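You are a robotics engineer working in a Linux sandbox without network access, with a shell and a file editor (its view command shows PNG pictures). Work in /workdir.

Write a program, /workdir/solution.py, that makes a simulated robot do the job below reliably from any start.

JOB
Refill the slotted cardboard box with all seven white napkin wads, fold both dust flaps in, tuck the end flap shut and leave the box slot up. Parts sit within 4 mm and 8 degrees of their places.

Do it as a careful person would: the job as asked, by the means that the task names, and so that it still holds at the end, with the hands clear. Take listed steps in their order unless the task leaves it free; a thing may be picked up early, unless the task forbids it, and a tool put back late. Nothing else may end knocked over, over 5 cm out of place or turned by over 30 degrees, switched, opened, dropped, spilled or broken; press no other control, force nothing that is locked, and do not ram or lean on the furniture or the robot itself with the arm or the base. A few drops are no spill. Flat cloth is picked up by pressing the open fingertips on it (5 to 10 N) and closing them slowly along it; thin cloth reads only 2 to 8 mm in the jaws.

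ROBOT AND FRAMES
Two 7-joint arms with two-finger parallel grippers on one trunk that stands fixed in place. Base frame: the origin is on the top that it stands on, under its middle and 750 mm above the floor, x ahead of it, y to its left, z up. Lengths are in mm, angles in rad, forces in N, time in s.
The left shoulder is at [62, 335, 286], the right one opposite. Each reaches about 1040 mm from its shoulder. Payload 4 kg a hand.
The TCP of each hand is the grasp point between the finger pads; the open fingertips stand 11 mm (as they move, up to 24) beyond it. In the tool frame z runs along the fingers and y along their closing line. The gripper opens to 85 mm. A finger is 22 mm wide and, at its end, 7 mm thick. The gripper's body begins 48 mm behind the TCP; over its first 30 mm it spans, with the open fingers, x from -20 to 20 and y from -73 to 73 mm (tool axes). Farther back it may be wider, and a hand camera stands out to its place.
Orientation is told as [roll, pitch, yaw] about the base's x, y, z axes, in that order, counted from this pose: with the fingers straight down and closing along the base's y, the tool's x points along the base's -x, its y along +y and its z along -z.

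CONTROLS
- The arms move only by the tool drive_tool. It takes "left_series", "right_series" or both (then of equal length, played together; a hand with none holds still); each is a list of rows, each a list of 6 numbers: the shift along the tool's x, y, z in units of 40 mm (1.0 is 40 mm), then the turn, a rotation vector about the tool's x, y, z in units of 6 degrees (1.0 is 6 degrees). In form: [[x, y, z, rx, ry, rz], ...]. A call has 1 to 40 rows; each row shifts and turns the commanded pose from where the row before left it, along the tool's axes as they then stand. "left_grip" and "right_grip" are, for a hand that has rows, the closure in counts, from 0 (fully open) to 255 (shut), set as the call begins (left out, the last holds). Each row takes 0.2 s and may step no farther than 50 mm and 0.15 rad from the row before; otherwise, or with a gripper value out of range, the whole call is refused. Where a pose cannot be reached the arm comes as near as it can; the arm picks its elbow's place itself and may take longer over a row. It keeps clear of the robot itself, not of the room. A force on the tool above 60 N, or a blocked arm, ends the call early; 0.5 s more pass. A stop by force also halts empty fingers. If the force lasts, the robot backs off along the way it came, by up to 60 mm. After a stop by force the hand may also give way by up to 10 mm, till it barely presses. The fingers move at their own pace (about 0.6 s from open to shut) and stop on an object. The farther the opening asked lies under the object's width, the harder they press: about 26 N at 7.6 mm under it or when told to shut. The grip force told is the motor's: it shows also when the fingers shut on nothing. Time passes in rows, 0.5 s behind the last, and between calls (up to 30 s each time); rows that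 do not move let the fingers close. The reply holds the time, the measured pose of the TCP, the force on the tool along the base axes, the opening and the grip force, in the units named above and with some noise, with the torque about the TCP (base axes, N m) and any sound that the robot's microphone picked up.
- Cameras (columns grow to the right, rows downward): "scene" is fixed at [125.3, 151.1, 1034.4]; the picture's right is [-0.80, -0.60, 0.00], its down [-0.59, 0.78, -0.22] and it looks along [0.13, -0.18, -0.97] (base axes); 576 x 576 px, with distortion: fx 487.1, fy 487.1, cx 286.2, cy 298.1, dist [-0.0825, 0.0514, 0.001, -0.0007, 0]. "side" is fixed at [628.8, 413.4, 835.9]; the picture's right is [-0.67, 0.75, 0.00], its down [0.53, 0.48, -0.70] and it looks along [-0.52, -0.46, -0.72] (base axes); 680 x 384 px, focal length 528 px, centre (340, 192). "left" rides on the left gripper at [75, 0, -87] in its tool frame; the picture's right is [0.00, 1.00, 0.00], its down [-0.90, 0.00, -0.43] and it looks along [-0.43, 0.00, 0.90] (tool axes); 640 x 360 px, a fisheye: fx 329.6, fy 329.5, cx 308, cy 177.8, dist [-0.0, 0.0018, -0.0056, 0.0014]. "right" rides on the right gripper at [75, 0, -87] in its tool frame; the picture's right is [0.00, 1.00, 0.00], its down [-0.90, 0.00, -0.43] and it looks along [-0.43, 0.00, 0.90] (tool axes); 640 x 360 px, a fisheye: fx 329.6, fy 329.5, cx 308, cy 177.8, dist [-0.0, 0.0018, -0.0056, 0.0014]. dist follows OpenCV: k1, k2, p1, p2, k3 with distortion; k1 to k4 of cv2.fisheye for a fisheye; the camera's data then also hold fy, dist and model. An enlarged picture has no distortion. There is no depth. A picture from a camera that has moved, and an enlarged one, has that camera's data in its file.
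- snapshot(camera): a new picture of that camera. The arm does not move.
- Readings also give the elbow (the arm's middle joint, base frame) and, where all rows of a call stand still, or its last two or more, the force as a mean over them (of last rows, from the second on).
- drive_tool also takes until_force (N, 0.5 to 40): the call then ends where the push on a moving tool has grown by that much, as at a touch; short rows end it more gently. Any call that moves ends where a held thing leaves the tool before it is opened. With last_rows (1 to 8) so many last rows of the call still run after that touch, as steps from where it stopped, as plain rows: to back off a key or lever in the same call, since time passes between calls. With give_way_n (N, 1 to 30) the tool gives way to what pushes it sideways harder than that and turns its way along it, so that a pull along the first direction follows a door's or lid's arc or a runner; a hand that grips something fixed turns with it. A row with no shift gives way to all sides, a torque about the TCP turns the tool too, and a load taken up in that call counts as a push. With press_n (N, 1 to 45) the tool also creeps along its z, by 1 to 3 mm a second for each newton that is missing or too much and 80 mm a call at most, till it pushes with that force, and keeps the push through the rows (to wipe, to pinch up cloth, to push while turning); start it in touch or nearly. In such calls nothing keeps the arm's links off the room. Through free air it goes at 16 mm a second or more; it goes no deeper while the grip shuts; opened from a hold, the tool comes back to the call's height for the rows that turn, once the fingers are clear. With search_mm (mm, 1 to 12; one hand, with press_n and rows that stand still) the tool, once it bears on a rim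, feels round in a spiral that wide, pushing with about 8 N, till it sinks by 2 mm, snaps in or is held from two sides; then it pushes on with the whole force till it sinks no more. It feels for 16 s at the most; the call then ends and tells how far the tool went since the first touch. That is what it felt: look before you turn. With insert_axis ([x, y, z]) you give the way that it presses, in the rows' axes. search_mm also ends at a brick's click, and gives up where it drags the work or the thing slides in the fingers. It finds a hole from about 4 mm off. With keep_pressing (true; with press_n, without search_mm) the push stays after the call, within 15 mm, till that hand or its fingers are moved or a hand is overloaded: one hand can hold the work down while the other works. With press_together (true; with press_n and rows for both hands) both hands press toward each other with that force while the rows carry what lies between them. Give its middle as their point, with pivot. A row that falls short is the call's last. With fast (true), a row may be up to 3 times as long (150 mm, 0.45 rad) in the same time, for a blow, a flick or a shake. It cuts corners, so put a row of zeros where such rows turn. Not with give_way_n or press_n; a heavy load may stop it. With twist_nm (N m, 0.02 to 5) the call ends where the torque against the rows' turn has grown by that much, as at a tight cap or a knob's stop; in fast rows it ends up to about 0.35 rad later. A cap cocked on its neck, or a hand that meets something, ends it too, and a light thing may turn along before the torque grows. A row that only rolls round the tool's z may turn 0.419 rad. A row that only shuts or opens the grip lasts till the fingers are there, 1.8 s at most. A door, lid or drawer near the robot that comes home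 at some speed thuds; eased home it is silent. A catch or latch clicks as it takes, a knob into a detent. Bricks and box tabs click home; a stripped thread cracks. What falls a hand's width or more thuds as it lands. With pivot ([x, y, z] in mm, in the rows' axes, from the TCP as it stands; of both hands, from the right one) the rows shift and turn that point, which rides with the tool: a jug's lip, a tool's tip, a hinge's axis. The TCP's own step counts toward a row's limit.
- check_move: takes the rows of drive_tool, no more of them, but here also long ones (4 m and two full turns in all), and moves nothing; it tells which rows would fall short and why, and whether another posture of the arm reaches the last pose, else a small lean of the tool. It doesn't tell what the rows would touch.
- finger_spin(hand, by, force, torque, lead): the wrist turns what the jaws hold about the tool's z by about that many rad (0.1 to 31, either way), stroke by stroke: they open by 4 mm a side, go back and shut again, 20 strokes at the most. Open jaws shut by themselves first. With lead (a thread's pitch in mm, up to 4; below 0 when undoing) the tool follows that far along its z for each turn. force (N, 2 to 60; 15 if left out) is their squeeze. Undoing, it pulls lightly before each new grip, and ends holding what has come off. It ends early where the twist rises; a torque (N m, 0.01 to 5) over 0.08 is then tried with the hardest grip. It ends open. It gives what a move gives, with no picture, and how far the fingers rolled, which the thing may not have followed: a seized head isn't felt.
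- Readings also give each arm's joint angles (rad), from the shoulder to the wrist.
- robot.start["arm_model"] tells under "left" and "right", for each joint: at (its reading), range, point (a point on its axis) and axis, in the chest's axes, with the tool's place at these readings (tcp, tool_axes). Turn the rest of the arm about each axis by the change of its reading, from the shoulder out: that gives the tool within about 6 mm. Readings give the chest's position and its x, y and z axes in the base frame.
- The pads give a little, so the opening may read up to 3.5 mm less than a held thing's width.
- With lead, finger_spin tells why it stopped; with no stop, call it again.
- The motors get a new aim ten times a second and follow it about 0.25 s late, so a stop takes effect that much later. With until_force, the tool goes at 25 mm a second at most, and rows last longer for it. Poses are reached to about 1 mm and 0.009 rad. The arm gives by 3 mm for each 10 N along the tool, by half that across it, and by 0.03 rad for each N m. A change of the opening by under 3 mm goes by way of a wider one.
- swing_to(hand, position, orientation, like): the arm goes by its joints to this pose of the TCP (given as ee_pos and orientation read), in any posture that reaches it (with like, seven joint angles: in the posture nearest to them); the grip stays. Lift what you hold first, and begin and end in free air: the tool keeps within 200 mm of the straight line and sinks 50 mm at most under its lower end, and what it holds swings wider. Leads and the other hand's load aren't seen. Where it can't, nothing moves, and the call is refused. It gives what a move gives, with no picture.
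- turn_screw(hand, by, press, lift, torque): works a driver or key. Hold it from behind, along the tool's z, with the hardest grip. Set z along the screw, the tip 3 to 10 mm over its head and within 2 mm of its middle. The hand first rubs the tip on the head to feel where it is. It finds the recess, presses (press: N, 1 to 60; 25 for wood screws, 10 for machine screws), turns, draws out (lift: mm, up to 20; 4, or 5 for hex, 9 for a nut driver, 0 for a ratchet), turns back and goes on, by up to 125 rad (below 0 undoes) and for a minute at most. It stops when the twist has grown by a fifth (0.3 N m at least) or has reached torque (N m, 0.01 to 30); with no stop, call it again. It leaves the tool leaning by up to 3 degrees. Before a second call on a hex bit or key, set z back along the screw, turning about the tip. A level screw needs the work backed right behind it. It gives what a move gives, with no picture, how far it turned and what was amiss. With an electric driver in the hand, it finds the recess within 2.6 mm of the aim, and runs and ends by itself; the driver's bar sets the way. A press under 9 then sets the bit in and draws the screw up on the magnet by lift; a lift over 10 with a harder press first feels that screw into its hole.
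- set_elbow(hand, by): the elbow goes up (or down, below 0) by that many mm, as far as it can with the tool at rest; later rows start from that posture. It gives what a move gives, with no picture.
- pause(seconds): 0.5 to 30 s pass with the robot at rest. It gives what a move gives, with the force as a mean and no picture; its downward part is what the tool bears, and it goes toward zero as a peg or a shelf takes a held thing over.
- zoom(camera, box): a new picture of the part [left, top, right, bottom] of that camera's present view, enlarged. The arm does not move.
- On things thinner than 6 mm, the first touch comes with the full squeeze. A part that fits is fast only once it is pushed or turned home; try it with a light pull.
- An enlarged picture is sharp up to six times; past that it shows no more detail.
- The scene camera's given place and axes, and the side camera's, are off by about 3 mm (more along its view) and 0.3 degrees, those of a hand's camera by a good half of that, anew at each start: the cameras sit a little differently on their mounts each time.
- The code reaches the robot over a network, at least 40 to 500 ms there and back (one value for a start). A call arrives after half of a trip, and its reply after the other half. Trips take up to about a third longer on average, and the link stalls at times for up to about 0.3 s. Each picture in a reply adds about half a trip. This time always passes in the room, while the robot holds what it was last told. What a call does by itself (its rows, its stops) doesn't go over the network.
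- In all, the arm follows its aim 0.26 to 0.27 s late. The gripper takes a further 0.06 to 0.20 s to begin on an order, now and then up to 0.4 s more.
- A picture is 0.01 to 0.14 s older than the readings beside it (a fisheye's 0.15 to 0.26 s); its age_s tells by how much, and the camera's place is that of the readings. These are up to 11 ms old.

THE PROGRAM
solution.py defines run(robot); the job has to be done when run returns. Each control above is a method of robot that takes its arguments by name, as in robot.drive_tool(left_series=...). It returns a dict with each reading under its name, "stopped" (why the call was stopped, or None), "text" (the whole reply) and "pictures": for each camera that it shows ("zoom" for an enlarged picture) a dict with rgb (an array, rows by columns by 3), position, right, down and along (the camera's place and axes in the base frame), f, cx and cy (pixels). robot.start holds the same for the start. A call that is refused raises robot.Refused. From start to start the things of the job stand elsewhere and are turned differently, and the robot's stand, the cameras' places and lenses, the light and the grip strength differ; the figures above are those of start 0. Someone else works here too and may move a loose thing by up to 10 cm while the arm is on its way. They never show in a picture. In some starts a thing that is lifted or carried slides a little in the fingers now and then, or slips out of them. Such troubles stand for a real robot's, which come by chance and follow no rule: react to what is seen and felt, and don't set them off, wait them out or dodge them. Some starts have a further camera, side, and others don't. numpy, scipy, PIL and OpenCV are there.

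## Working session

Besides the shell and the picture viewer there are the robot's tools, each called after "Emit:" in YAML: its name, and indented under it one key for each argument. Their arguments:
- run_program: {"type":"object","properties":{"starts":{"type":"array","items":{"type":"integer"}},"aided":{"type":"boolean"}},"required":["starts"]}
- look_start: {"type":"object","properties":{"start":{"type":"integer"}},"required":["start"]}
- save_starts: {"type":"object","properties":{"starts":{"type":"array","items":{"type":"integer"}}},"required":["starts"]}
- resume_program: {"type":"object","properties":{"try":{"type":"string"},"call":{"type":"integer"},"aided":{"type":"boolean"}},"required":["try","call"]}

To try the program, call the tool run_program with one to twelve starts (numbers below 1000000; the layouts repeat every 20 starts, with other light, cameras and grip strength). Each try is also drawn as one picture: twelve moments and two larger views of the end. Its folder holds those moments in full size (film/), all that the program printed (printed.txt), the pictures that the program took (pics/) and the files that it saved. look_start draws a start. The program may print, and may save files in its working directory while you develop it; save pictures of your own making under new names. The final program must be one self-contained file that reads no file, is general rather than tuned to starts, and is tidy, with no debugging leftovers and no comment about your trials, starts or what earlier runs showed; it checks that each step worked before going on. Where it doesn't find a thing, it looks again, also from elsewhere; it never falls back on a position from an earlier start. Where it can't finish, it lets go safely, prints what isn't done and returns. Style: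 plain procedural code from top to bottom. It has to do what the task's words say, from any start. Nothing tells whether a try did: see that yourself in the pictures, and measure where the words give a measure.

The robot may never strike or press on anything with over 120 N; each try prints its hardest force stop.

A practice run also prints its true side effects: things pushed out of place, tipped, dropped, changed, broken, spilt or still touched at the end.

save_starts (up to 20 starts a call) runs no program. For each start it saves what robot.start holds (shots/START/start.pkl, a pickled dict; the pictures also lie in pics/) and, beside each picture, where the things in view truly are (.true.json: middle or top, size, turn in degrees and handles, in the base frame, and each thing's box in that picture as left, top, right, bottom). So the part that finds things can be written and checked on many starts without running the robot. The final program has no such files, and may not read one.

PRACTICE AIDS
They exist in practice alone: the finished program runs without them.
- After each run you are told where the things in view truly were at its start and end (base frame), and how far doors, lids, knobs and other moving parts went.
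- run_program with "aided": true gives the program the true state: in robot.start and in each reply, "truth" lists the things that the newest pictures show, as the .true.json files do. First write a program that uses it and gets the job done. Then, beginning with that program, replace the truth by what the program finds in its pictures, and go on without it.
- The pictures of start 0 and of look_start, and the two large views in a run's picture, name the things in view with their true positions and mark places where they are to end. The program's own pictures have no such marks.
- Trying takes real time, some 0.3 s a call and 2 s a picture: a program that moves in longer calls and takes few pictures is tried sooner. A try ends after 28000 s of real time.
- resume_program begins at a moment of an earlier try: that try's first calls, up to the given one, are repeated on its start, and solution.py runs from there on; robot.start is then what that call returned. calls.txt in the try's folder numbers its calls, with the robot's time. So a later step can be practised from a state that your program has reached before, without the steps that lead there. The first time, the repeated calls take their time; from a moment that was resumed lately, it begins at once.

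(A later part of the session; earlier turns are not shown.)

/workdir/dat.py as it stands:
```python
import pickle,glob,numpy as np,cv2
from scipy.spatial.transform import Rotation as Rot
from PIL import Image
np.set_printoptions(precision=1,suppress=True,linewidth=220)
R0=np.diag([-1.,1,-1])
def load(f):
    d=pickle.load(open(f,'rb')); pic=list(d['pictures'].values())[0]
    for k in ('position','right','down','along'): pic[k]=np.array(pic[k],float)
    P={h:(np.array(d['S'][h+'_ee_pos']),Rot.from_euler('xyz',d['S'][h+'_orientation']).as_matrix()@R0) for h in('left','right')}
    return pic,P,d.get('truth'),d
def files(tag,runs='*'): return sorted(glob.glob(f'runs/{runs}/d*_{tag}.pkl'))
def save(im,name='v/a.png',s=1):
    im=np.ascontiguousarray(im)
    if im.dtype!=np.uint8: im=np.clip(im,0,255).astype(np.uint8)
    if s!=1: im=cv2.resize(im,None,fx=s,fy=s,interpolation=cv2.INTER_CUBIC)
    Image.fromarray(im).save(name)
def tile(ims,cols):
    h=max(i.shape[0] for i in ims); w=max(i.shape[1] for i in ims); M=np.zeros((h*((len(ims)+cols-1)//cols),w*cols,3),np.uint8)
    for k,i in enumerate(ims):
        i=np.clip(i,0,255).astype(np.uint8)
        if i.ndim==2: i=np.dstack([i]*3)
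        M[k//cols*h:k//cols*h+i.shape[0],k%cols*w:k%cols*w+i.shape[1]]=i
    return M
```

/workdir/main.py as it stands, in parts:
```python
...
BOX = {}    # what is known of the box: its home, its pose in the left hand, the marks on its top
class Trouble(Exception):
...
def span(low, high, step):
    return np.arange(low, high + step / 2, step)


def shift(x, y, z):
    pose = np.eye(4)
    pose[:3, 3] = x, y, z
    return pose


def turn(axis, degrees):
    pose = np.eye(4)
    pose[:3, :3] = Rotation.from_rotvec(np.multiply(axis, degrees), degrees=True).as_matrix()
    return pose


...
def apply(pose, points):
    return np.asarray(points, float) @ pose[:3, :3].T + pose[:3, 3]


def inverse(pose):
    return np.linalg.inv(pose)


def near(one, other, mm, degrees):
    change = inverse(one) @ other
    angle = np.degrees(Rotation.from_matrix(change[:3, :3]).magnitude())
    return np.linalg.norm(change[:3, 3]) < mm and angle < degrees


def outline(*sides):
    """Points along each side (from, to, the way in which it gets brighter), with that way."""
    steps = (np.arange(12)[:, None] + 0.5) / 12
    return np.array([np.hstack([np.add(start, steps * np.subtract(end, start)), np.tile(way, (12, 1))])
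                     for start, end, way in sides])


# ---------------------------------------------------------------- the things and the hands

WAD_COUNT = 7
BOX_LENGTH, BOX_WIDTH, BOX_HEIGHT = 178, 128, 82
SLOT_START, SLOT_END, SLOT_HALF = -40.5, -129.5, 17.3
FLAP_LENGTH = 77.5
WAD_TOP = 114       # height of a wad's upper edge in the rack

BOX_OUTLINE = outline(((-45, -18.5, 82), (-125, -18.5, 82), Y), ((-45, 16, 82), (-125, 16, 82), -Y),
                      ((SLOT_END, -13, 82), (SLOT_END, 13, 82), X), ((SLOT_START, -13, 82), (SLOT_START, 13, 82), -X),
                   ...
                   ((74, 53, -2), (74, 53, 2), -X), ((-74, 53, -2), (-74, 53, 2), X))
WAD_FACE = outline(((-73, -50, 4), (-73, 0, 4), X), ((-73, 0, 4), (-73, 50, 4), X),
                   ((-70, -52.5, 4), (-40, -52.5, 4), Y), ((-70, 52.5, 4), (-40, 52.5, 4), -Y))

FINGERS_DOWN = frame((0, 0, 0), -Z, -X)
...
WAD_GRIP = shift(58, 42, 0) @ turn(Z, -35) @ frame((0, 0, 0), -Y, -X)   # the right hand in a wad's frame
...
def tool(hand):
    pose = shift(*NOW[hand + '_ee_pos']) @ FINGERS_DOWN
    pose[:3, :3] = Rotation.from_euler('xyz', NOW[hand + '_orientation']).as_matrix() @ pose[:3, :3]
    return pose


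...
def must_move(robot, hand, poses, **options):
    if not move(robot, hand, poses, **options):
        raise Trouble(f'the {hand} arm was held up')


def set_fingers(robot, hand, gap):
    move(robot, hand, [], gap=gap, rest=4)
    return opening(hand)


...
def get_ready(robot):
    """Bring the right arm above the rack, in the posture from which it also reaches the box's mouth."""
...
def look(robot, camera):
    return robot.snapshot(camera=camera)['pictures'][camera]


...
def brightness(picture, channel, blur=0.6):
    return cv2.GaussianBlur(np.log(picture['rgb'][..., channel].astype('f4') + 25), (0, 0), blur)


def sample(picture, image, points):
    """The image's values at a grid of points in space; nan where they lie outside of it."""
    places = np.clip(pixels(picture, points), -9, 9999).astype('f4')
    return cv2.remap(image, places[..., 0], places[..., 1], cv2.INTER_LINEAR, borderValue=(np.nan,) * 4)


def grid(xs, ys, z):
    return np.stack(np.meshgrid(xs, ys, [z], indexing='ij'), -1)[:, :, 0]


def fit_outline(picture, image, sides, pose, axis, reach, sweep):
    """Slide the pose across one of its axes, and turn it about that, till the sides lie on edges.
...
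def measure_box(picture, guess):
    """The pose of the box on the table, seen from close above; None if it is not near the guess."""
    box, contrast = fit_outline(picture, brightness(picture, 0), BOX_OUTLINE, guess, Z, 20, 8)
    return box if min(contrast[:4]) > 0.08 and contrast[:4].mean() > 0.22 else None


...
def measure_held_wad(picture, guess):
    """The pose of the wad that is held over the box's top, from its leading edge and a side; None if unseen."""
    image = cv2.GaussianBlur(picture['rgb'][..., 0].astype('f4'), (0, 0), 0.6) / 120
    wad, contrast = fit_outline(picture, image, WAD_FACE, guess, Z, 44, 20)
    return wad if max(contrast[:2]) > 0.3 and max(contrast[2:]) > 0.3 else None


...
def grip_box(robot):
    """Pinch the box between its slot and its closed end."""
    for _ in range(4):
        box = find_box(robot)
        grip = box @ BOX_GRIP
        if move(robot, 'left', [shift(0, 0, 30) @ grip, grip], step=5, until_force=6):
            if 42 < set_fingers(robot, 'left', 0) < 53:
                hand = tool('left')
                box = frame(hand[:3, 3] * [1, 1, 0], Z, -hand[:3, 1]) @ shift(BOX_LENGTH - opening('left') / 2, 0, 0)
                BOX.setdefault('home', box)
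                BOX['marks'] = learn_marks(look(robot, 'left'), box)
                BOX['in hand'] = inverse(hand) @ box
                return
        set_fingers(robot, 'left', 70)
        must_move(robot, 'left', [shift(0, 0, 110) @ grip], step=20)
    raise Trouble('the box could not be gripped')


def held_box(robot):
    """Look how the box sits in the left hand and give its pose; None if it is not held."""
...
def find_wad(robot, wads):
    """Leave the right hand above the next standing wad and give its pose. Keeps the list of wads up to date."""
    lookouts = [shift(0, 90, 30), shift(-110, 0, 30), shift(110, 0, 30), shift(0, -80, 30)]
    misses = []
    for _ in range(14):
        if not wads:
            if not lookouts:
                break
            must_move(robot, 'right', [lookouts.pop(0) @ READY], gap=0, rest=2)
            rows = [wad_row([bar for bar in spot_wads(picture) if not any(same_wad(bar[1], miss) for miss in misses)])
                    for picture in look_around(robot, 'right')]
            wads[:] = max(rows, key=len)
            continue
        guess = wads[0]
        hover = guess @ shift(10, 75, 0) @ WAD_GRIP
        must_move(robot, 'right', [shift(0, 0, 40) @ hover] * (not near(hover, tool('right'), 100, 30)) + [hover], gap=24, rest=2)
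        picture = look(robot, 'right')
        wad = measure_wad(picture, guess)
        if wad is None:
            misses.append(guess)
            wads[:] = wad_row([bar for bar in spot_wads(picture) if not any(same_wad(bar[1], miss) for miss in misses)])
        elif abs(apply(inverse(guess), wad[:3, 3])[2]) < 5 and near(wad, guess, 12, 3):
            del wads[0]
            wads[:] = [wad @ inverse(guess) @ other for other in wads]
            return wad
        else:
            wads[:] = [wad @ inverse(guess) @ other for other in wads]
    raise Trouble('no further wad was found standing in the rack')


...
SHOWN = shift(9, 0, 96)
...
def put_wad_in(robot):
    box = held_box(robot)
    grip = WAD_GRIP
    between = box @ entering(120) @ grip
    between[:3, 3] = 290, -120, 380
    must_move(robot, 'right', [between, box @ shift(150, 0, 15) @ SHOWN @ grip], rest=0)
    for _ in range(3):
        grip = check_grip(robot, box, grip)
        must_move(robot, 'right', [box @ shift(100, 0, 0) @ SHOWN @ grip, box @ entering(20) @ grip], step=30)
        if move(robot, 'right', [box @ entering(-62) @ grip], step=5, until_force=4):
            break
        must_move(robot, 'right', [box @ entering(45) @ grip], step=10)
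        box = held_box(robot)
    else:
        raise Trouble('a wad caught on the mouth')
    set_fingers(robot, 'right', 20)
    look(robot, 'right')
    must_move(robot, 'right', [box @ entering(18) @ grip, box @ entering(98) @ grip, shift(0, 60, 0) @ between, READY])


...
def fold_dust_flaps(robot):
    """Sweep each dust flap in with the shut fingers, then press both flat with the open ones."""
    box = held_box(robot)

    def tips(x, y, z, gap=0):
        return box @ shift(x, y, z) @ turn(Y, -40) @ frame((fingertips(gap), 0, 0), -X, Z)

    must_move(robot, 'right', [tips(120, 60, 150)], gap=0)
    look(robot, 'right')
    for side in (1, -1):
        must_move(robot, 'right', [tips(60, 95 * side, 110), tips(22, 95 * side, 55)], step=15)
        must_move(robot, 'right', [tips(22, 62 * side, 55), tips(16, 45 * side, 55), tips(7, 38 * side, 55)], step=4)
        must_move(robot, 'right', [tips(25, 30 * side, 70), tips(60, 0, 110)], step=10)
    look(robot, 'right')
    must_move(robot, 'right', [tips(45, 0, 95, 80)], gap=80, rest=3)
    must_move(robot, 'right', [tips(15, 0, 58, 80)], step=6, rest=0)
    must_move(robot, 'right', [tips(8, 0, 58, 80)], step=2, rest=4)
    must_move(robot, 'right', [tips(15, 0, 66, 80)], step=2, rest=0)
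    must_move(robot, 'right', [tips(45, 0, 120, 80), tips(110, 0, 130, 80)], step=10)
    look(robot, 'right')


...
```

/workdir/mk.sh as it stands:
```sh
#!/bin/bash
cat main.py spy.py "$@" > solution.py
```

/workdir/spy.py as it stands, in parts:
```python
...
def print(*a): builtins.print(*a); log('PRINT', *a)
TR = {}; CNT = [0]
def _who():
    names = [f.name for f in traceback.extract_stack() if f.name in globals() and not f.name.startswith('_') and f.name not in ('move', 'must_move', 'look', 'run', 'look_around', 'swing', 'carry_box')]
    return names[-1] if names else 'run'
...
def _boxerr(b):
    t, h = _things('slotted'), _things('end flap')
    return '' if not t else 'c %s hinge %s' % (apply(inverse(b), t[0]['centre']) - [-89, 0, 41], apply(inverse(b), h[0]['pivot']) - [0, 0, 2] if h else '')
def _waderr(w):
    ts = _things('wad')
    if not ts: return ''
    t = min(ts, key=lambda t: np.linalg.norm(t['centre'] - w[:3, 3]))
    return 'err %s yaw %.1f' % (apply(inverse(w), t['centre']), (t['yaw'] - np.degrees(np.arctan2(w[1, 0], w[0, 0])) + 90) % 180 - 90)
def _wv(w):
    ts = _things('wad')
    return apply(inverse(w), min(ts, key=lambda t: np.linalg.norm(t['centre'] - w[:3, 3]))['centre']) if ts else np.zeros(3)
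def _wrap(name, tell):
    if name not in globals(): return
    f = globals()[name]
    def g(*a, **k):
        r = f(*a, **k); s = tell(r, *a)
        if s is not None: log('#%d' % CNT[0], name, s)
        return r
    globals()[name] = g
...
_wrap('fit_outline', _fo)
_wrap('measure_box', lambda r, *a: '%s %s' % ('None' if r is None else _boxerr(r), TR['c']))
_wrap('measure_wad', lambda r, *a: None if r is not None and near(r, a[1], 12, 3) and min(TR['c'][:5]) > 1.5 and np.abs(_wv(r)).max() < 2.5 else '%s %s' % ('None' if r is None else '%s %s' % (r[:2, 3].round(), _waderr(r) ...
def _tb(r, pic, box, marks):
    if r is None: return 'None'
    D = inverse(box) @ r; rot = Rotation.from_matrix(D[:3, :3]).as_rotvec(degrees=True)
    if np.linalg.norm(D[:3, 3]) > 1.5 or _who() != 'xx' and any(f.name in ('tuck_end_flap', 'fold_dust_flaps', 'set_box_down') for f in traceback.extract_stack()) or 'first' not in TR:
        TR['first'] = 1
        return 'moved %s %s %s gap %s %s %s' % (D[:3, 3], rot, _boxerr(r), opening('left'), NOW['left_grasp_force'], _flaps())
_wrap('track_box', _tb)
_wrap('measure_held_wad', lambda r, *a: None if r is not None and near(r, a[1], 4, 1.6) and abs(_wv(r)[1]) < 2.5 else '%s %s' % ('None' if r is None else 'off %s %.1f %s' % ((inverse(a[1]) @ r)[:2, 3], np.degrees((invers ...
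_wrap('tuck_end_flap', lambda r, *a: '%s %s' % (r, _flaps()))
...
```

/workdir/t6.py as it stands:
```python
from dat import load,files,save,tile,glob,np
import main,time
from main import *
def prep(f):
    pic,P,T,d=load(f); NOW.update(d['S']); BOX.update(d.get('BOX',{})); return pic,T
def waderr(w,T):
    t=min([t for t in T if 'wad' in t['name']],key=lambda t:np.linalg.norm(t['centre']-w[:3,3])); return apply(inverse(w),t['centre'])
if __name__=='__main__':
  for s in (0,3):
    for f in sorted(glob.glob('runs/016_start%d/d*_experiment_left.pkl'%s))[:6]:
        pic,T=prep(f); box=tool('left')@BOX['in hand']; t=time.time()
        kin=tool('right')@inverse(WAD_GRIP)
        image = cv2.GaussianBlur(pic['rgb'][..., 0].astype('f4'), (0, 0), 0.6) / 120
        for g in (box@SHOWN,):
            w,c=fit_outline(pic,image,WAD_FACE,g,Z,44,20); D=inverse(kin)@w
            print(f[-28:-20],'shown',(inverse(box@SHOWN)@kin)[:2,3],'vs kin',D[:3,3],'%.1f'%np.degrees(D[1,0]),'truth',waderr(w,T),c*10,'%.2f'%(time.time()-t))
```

View /workdir/v/a.png

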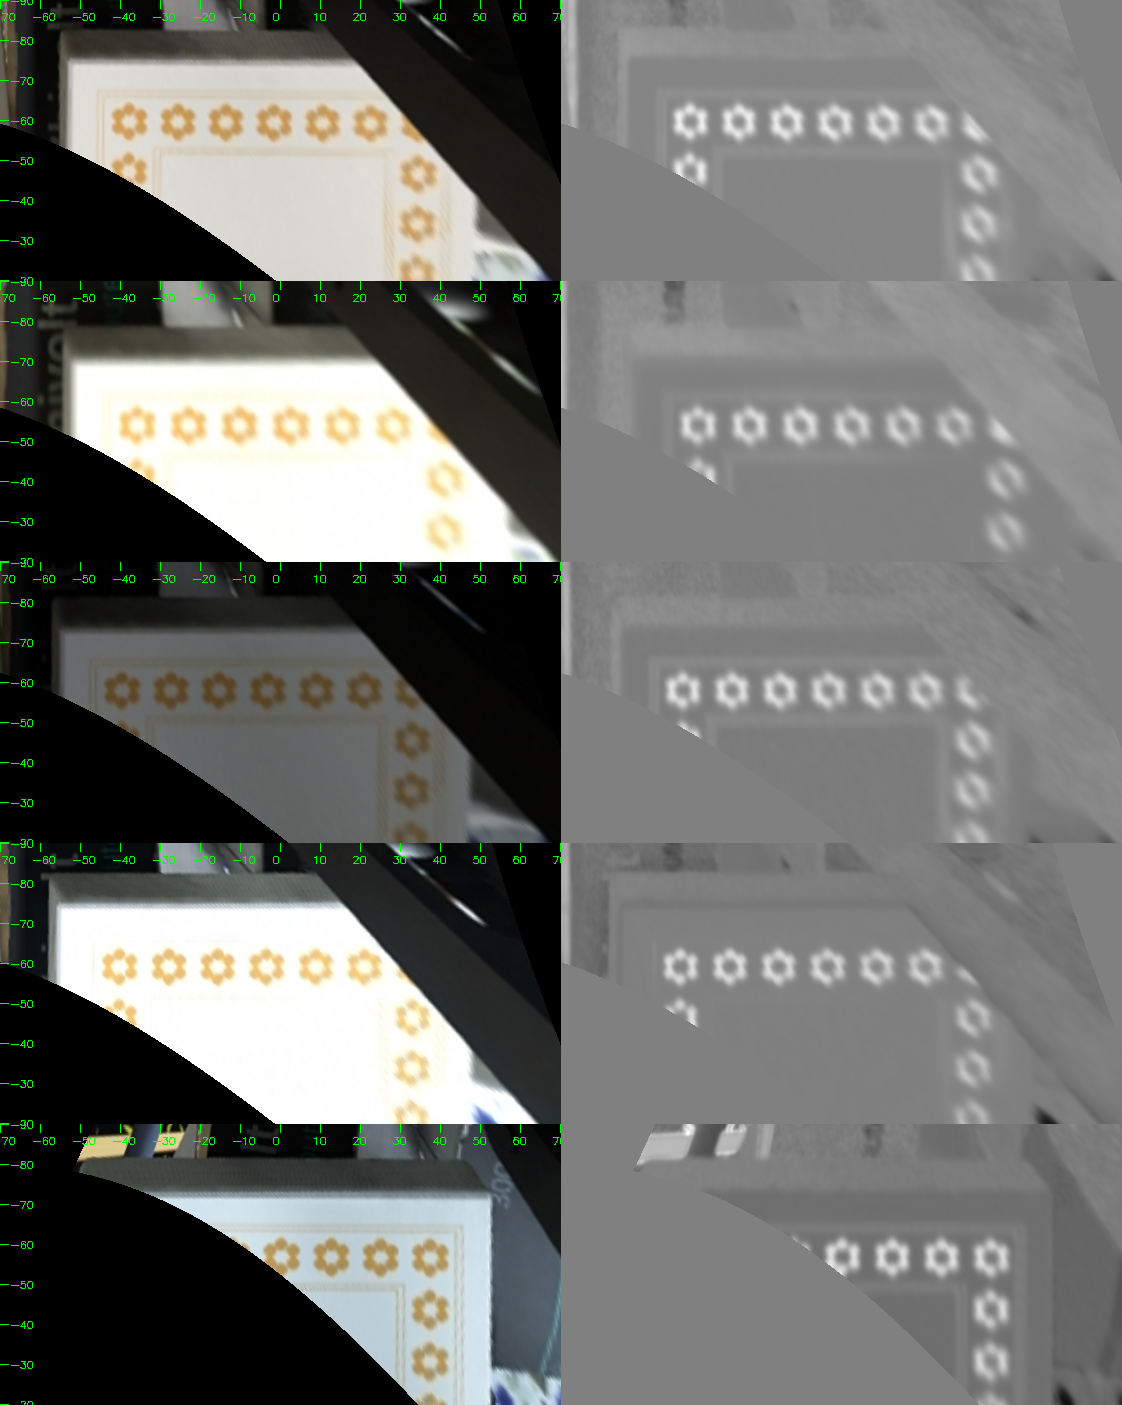

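```bash
cd /workdir && cat > t8.py <<'E'
from t6 import *
def rings(*middles):
    ways=np.array([[np.cos(a),np.sin(a),0] for a in np.radians(span(15,345,30))])
    return np.array([np.hstack([m-4.5*ways,ways]) for m in middles])
FL=rings(*[(-58.5,y,4) for y in span(-37.5,37.5,12.5)],*[(x,y,4) for x in span(-45.5,-6.5,13) for y in (-37.5,37.5)])
def orange(pic,blur=0.6): return brightness(pic,0,blur)-brightness(pic,2,blur)
if __name__=='__main__':
  E={1:[],2.5:[]}
  for f in sorted(glob.glob('runs/017_start*/d*_check_grip_left.pkl'))+[f for s in (0,3) for f in sorted(glob.glob('runs/016_start%d/d*_experiment_left.pkl'%s))[:6]]:
    pic,T=prep(f); kin=tool('right')@inverse(WAD_GRIP); out=f[14:20]
    t=min([t for t in T if 'wad' in t['name']],key=lambda t:np.linalg.norm(t['centre']-kin[:3,3]))
    def err(w): return np.array([*waderr(w,T)[:2],(t['yaw'] - np.degrees(np.arctan2(w[1, 0], w[0, 0])) + 90) % 180 - 90])
    g=kin if '017' in f else tool('left')@BOX['in hand']@SHOWN
    out+=' %s'%err(g); bad=0
    for n in E:
        t0=time.time(); w,c=fit_outline(pic,orange(pic,n),FL,g,Z,44,20); out+=' | %s '%err(w)+''.join('%d'%np.clip(x*20,0,9) for x in c)
        if '017' in f: E[n].append([*err(w),(c>0.08).sum(),(c[7:]>0.08).sum()])
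        bad|=np.abs(err(w)).max()>4.5
    if '016' in f or bad: print(out,'%.2f'%(time.time()-t0))
  np.set_printoptions(precision=2)
  for n in E: e=np.array(E[n]); print(n,e.mean(0),e.std(0)[:3],np.abs(e).max(0)[:3],e.min(0)[3:])
E
python3 t8.py
cat > t9.py <<'E'
from t8 import *
ims=[]
for s in (2,3,5,6):
  for k,f in enumerate(sorted(glob.glob('runs/017_start%d/d*_held_box_left.pkl'%s))[:8]):
    pic,T=prep(f); box=tool('left')@BOX['in hand']
    pts=apply(box,grid(span(-110,10,0.5),span(-20,70,0.5),1.5+8*k))
    v=np.nan_to_num(sample(pic,pic['rgb'].astype('f4'),pts)); o=np.nan_to_num(sample(pic,orange(pic,1.5)-orange(pic,8),pts))
    v=np.clip(v*1.5,0,255).astype('u1').copy(); cv2.line(v,(0,163),(10,163),(0,255,0))
    ims.append(np.vstack([v,np.dstack([128+o*500]*3)]))
  while len(ims)%8: ims.append(np.zeros((5,5,3)))
save(tile(ims,8),s=0.8)
E
python3 t9.py
```

```text
3/d132 [-10.    6.4  -8.2] | [-4.6 -1.8 -0. ] 677654113030202 | [-4.4 -1.7 -0. ] 344332001010100 0.38
0/d025 [-2.9 -0.2 -0.9] | [-1.9  0.6  0.3] 789875023030303 | [-1.9  0.8  0.7] 454432011010101 0.45
0/d027 [ -3.2 -36.7  13. ] | [-5.9 -1.1 -0.5] 000788807060300 | [-5.1 -0.1  1.4] 000444403020000 0.38
0/d029 [ -1.9 -71.7  -0.5] | [ -3.9 -39.6  -3.3] 008700000000000 | [ -3.9 -39.6  -3.3] 004400000000000 0.48
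0/d031 [ -2.1 -81.   12.6] | [  0.5 -55.8   9.8] 180000000000000 | [  0.5 -55.8   9.8] 240000000000000 0.39
0/d033 [-14.3  18.3  -1.6] | [-5.  -2.5 -0.4] 998500070600103 | [-5.  -2.2 -0.4] 554200040300001 0.45
0/d035 [-16.9  43.   -0.6] | [-2.7 -1.   0.6] 740000070706040 | [-2.4 -1.2  0.2] 410000030202010 0.39
3/d023 [-7.4 -3.8  0.2] | [-1.2  0.1  1. ] 677765054040302 | [-1.2  0.1  1. ] 444333031010100 0.37
3/d025 [ -5.2 -38.   14.2] | [-2.1  0.6 -0.5] 007777706050300 | [-1.8  1.1  0.3] 004444303020100 0.50
3/d027 [ -6.9 -72.9   0.2] | [ -4.  -25.6  -0.2] 067770000000000 | [ -3.7 -36.8   1.8] 345400000000000 0.54
3/d029 [ -4.6 -82.3  13.2] | [ -3.2 -47.5   1.6] 077000000000000 | [ -3.2 -47.5   1.6] 044000000000000 0.45
3/d031 [-19.9  17.3   1.2] | [-2.7 -1.6  0.4] 887300060503002 | [-2.7 -1.3  0.4] 444100030301000 0.41
3/d033 [-23.2  42.9   0.2] | [-5.2 -3.2  1.4] 600000060504030 | [-5.2 -3.2  1.4] 300000020201010 0.36
1 [-0.75  0.41  0.52 10.88  4.55] [1.94 2.68 0.48] [4.65 4.4  1.48] [10.  4.]
2.5 [-0.73  0.54  0.8   6.7   0.6 ] [1.89 2.7  0.64] [4.48 4.24 2.15] [6. 0.]
```

View /workdir/v/a.png

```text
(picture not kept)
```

```bash
cd /workdir && cp main.py main_v1.py && python3 - <<'E'
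s=open('main.py').read()
def rep(a,b):
    global s
    assert s.count(a)==1,(s.count(a),a)
    s=s.replace(a,b)
rep('''                     for start, end, way in sides])
''','''                     for start, end, way in sides])


def rings(radius, *middles):
    """The same for level circles that get brighter inward."""
    ways = np.array([turn(Z, angle)[:3, 0] for angle in span(15, 345, 30)])
    return np.array([np.hstack([middle - radius * ways, ways]) for middle in middles])
''')
rep('''WAD_FACE = outline(((-73, -50, 4), (-73, 0, 4), X), ((-73, 0, 4), (-73, 50, 4), X),
                   ((-70, -52.5, 4), (-40, -52.5, 4), Y), ((-70, 52.5, 4), (-40, 52.5, 4), -Y))
''','''WAD_FLOWERS = rings(4.5, *[(-58.5, y, 4) for y in span(-37.5, 37.5, 12.5)],
                    *[(x, y, 4) for x in span(-45.5, -6.5, 13) for y in (-37.5, 37.5)])
''')
rep('''def sample(picture, image, points):''','''def orange(picture, blur):
    return brightness(picture, 0, blur) - brightness(picture, 2, blur)


def sample(picture, image, points):''')
rep('''    return box if min(contrast[:4]) > 0.08 and contrast[:4].mean() > 0.22 else None''',
'''    return box if min(contrast[:2]) > 0.08 and np.sort(contrast[:4])[1:].mean() > 0.25 else None''')
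rep('''    """The pose of the wad that is held over the box's top, from its leading edge and a side; None if unseen."""
    image = cv2.GaussianBlur(picture['rgb'][..., 0].astype('f4'), (0, 0), 0.6) / 120
    wad, contrast = fit_outline(picture, image, WAD_FACE, guess, Z, 44, 20)
    return wad if max(contrast[:2]) > 0.3 and max(contrast[2:]) > 0.3 else None
''','''    """The pose of the wad that is held over the box's top, from the flowers round a corner; None if unseen."""
    wad, contrast = fit_outline(picture, orange(picture, 1), WAD_FLOWERS, guess, Z, 44, 24)
    return wad if sum(contrast > 0.08) >= 5 and sum(contrast[7:] > 0.08) >= 2 else None


def count_wads(picture, box):
    """How many wads lie in the box, from where the top one's flowers are seen to end through the slot.

    Only a wad that has slid home gives a whole number. None if no flowers are seen.
    """
    slot = grid(span(SLOT_END + 20, SLOT_START - 2, 0.25), span(-16, 13, 0.5), BOX_HEIGHT)
    flowers = slot[sample(picture, orange(picture, 1.5) - orange(picture, 8), apply(box, slot)) > 0.1]
    if len(flowers) < 30:
        return None
    x, _, z = apply(inverse(box), picture['position'])
    top = z - (z - BOX_HEIGHT) * (FLOWERS_END - x) / (np.percentile(flowers[:, 0], 99) - x)
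    return (top - 1.5) / 8
''')
rep('''WAD_TOP = 114       # height of a wad's upper edge in the rack
''','''WAD_TOP = 114       # height of a wad's upper edge in the rack
FLOWERS_END = -40   # where the print of a wad that lies in the box ends
''')
rep('''    """Sweep each dust flap in with the shut fingers, then press both flat with the open ones."""
    box = held_box(robot)
''','''    """Sweep each dust flap in with the shut fingers, then press both flat with the open ones."""
    get_ready(robot)
    box = held_box(robot)
''')
rep('''    must_move(robot, 'right', [tips(120, 60, 150)], gap=0)
''','''    must_move(robot, 'right', [tips(110, 0, 130, 80)], gap=0, rest=2)
''')
rep('''    look(robot, 'right')
    must_move(robot, 'right', [tips(45, 0, 95, 80)], gap=80, rest=3)''','''    must_move(robot, 'right', [tips(45, 0, 95, 80)], gap=80, rest=3)''')
rep('''tips(110, 0, 130, 80)], step=10)''','''tips(110, 0, 130, 80)], step=10, rest=2)''')
rep('''    set_fingers(robot, 'right', 20)
    look(robot, 'right')
''','''    set_fingers(robot, 'right', 20)
''')
rep('''    for _ in range(4):
        must_move(robot, 'right', [box @ SHOWN @ grip], rest=2)
''','''    for aside in (0, 0, 20, 0):
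        must_move(robot, 'right', [box @ shift(0, aside, 0) @ SHOWN @ grip], rest=2)
''')
open('main.py','w').write(s)
E
cat > t9.py <<'E'
from t6 import *
for s in (2,3,4,5,6):
  out=[]
  for k,f in enumerate(sorted(glob.glob('runs/017_start%d/d*_held_box_left.pkl'%s))):
    pic,T=prep(f); box=tool('left')@BOX['in hand']; c=count_wads(pic,box)
    out.append('None' if c is None else '%.1f'%c)
  print(s,out)
E
python3 t9.py
```

```text
2 ['None', '1.1', '2.1', '3.1', '4.2', '5.3', '6.2', '9.0', '7.3', '7.4']
3 ['None', '1.5', '2.6', '9.5', '4.7', '5.7', '6.8', '7.8', '7.8', '7.9']
4 ['None', '1.0', '2.2', '9.2']
5 ['None', '0.9']
6 ['9.3', '1.0', '2.1', '3.1', '4.2', '5.3', '6.4', '7.3']
```

```bash
cd /workdir && cat > t9.py <<'E'
from t6 import *
ims=[]
for s,k in ((2,7),(3,3),(4,3),(6,0),(5,1),(6,1)):
    f=sorted(glob.glob('runs/017_start%d/d*_held_box_left.pkl'%s))[k]
    pic,T=prep(f); box=tool('left')@BOX['in hand']
    pts=apply(box,grid(span(SLOT_END + 20, SLOT_START - 2, 0.25), span(-16, 13, 0.25), BOX_HEIGHT))
    v=np.nan_to_num(sample(pic,pic['rgb'].astype('f4'),pts)); o=np.nan_to_num(sample(pic,orange(pic,1.5)-orange(pic,8),pts))
    ims+=[v*1.3,np.dstack([128+o*500+200*(o>0.1),128+o*500,128+o*500])]
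save(tile(ims,12))
E
python3 t9.py
```

```text
(no output)
```

View /workdir/v/a.png

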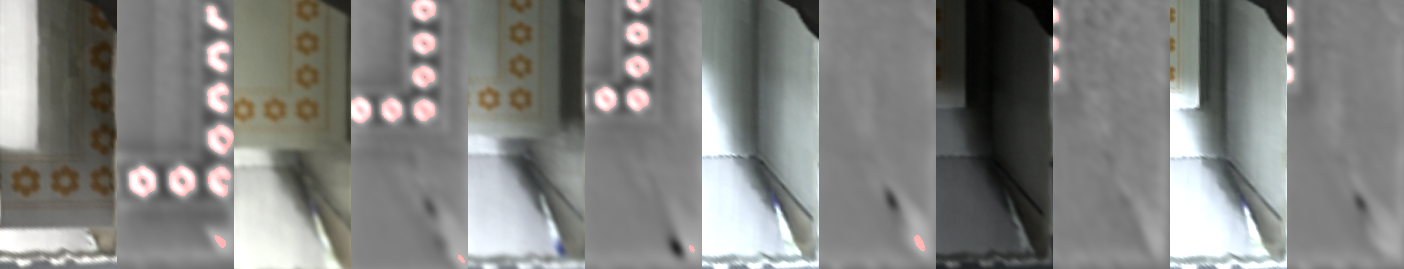

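```bash
cd /workdir && python3 - <<'E'
s=open('main.py').read()
s=s.replace("span(-16, 13, 0.5), BOX_HEIGHT)","span(-19, 7, 0.5), BOX_HEIGHT)").replace("apply(box, slot)) > 0.1]","apply(box, slot)) > 0.13]")
open('main.py','w').write(s)
s=open('spy.py').read()
s=s.replace("None if r is not None and near(r, a[1], 4, 1.6) and abs(_wv(r)[1]) < 2.5 else '%s %s' % ('None' if r is None else 'off %s %.1f %s' % ((inverse(a[1]) @ r)[:2, 3], np.degrees((inverse(a[1]) @ r)[1, 0]), _waderr(r)), TR['c']))",
"None if r is not None and near(r, a[1], 8, 3) and np.abs(_wv(r)).max() < 5 else '%s %s' % ('None' if r is None else 'off %s %.1f %s' % ((inverse(a[1]) @ r)[:2, 3], np.degrees((inverse(a[1]) @ r)[1, 0]), _waderr(r)), ''.join('%d' % np.clip(2 * x, 0, 9) for x in TR['c'])))")
s=s.replace("_wrap('measure_box', lambda r, *a: '%s %s' % ('None' if r is None else _boxerr(r), TR['c']))","_wrap('measure_box', lambda r, *a: None if r is not None and min(TR['c'][:2]) > 2 and np.sort(TR['c'][:4])[1:].mean() > 3.5 and near(r, a[1], 15, 5) else '%s %s' % ('None' if r is None else _boxerr(r), TR['c']))")
s=s.replace("or _who() != 'xx' and any(f.name in ('tuck_end_flap', 'fold_dust_flaps', 'set_box_down') for f in traceback.extract_stack()) or 'first' not in TR:","or any(f.name in ('tuck_end_flap',) for f in traceback.extract_stack()):")
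open('spy.py','w').write(s)
E
cat > t9.py <<'E'
from t6 import *
import sys
for d in sorted(glob.glob('runs/%s_start*'%sys.argv[1])):
  out=[]
  for k,f in enumerate(sorted(glob.glob(d+'/d*_held_box_left.pkl'))):
    pic,T=prep(f); box=tool('left')@BOX['in hand']; c=count_wads(pic,box)
    out.append('None' if c is None else '%.1f'%c)
  print(d[5:],' '.join(out))
E
python3 t9.py 017; ./mk.sh
```

```text
017_start1 
017_start2 None 1.0 2.0 3.1 4.2 5.2 6.2 7.3 7.3 7.4
017_start3 None 1.4 2.5 3.6 4.6 5.7 6.8 7.8 7.8 7.8
017_start4 None 1.0 2.1 3.1
017_start5 None 1.0
017_start6 None 1.0 2.1 3.1 4.2 5.3 6.4 7.3
```

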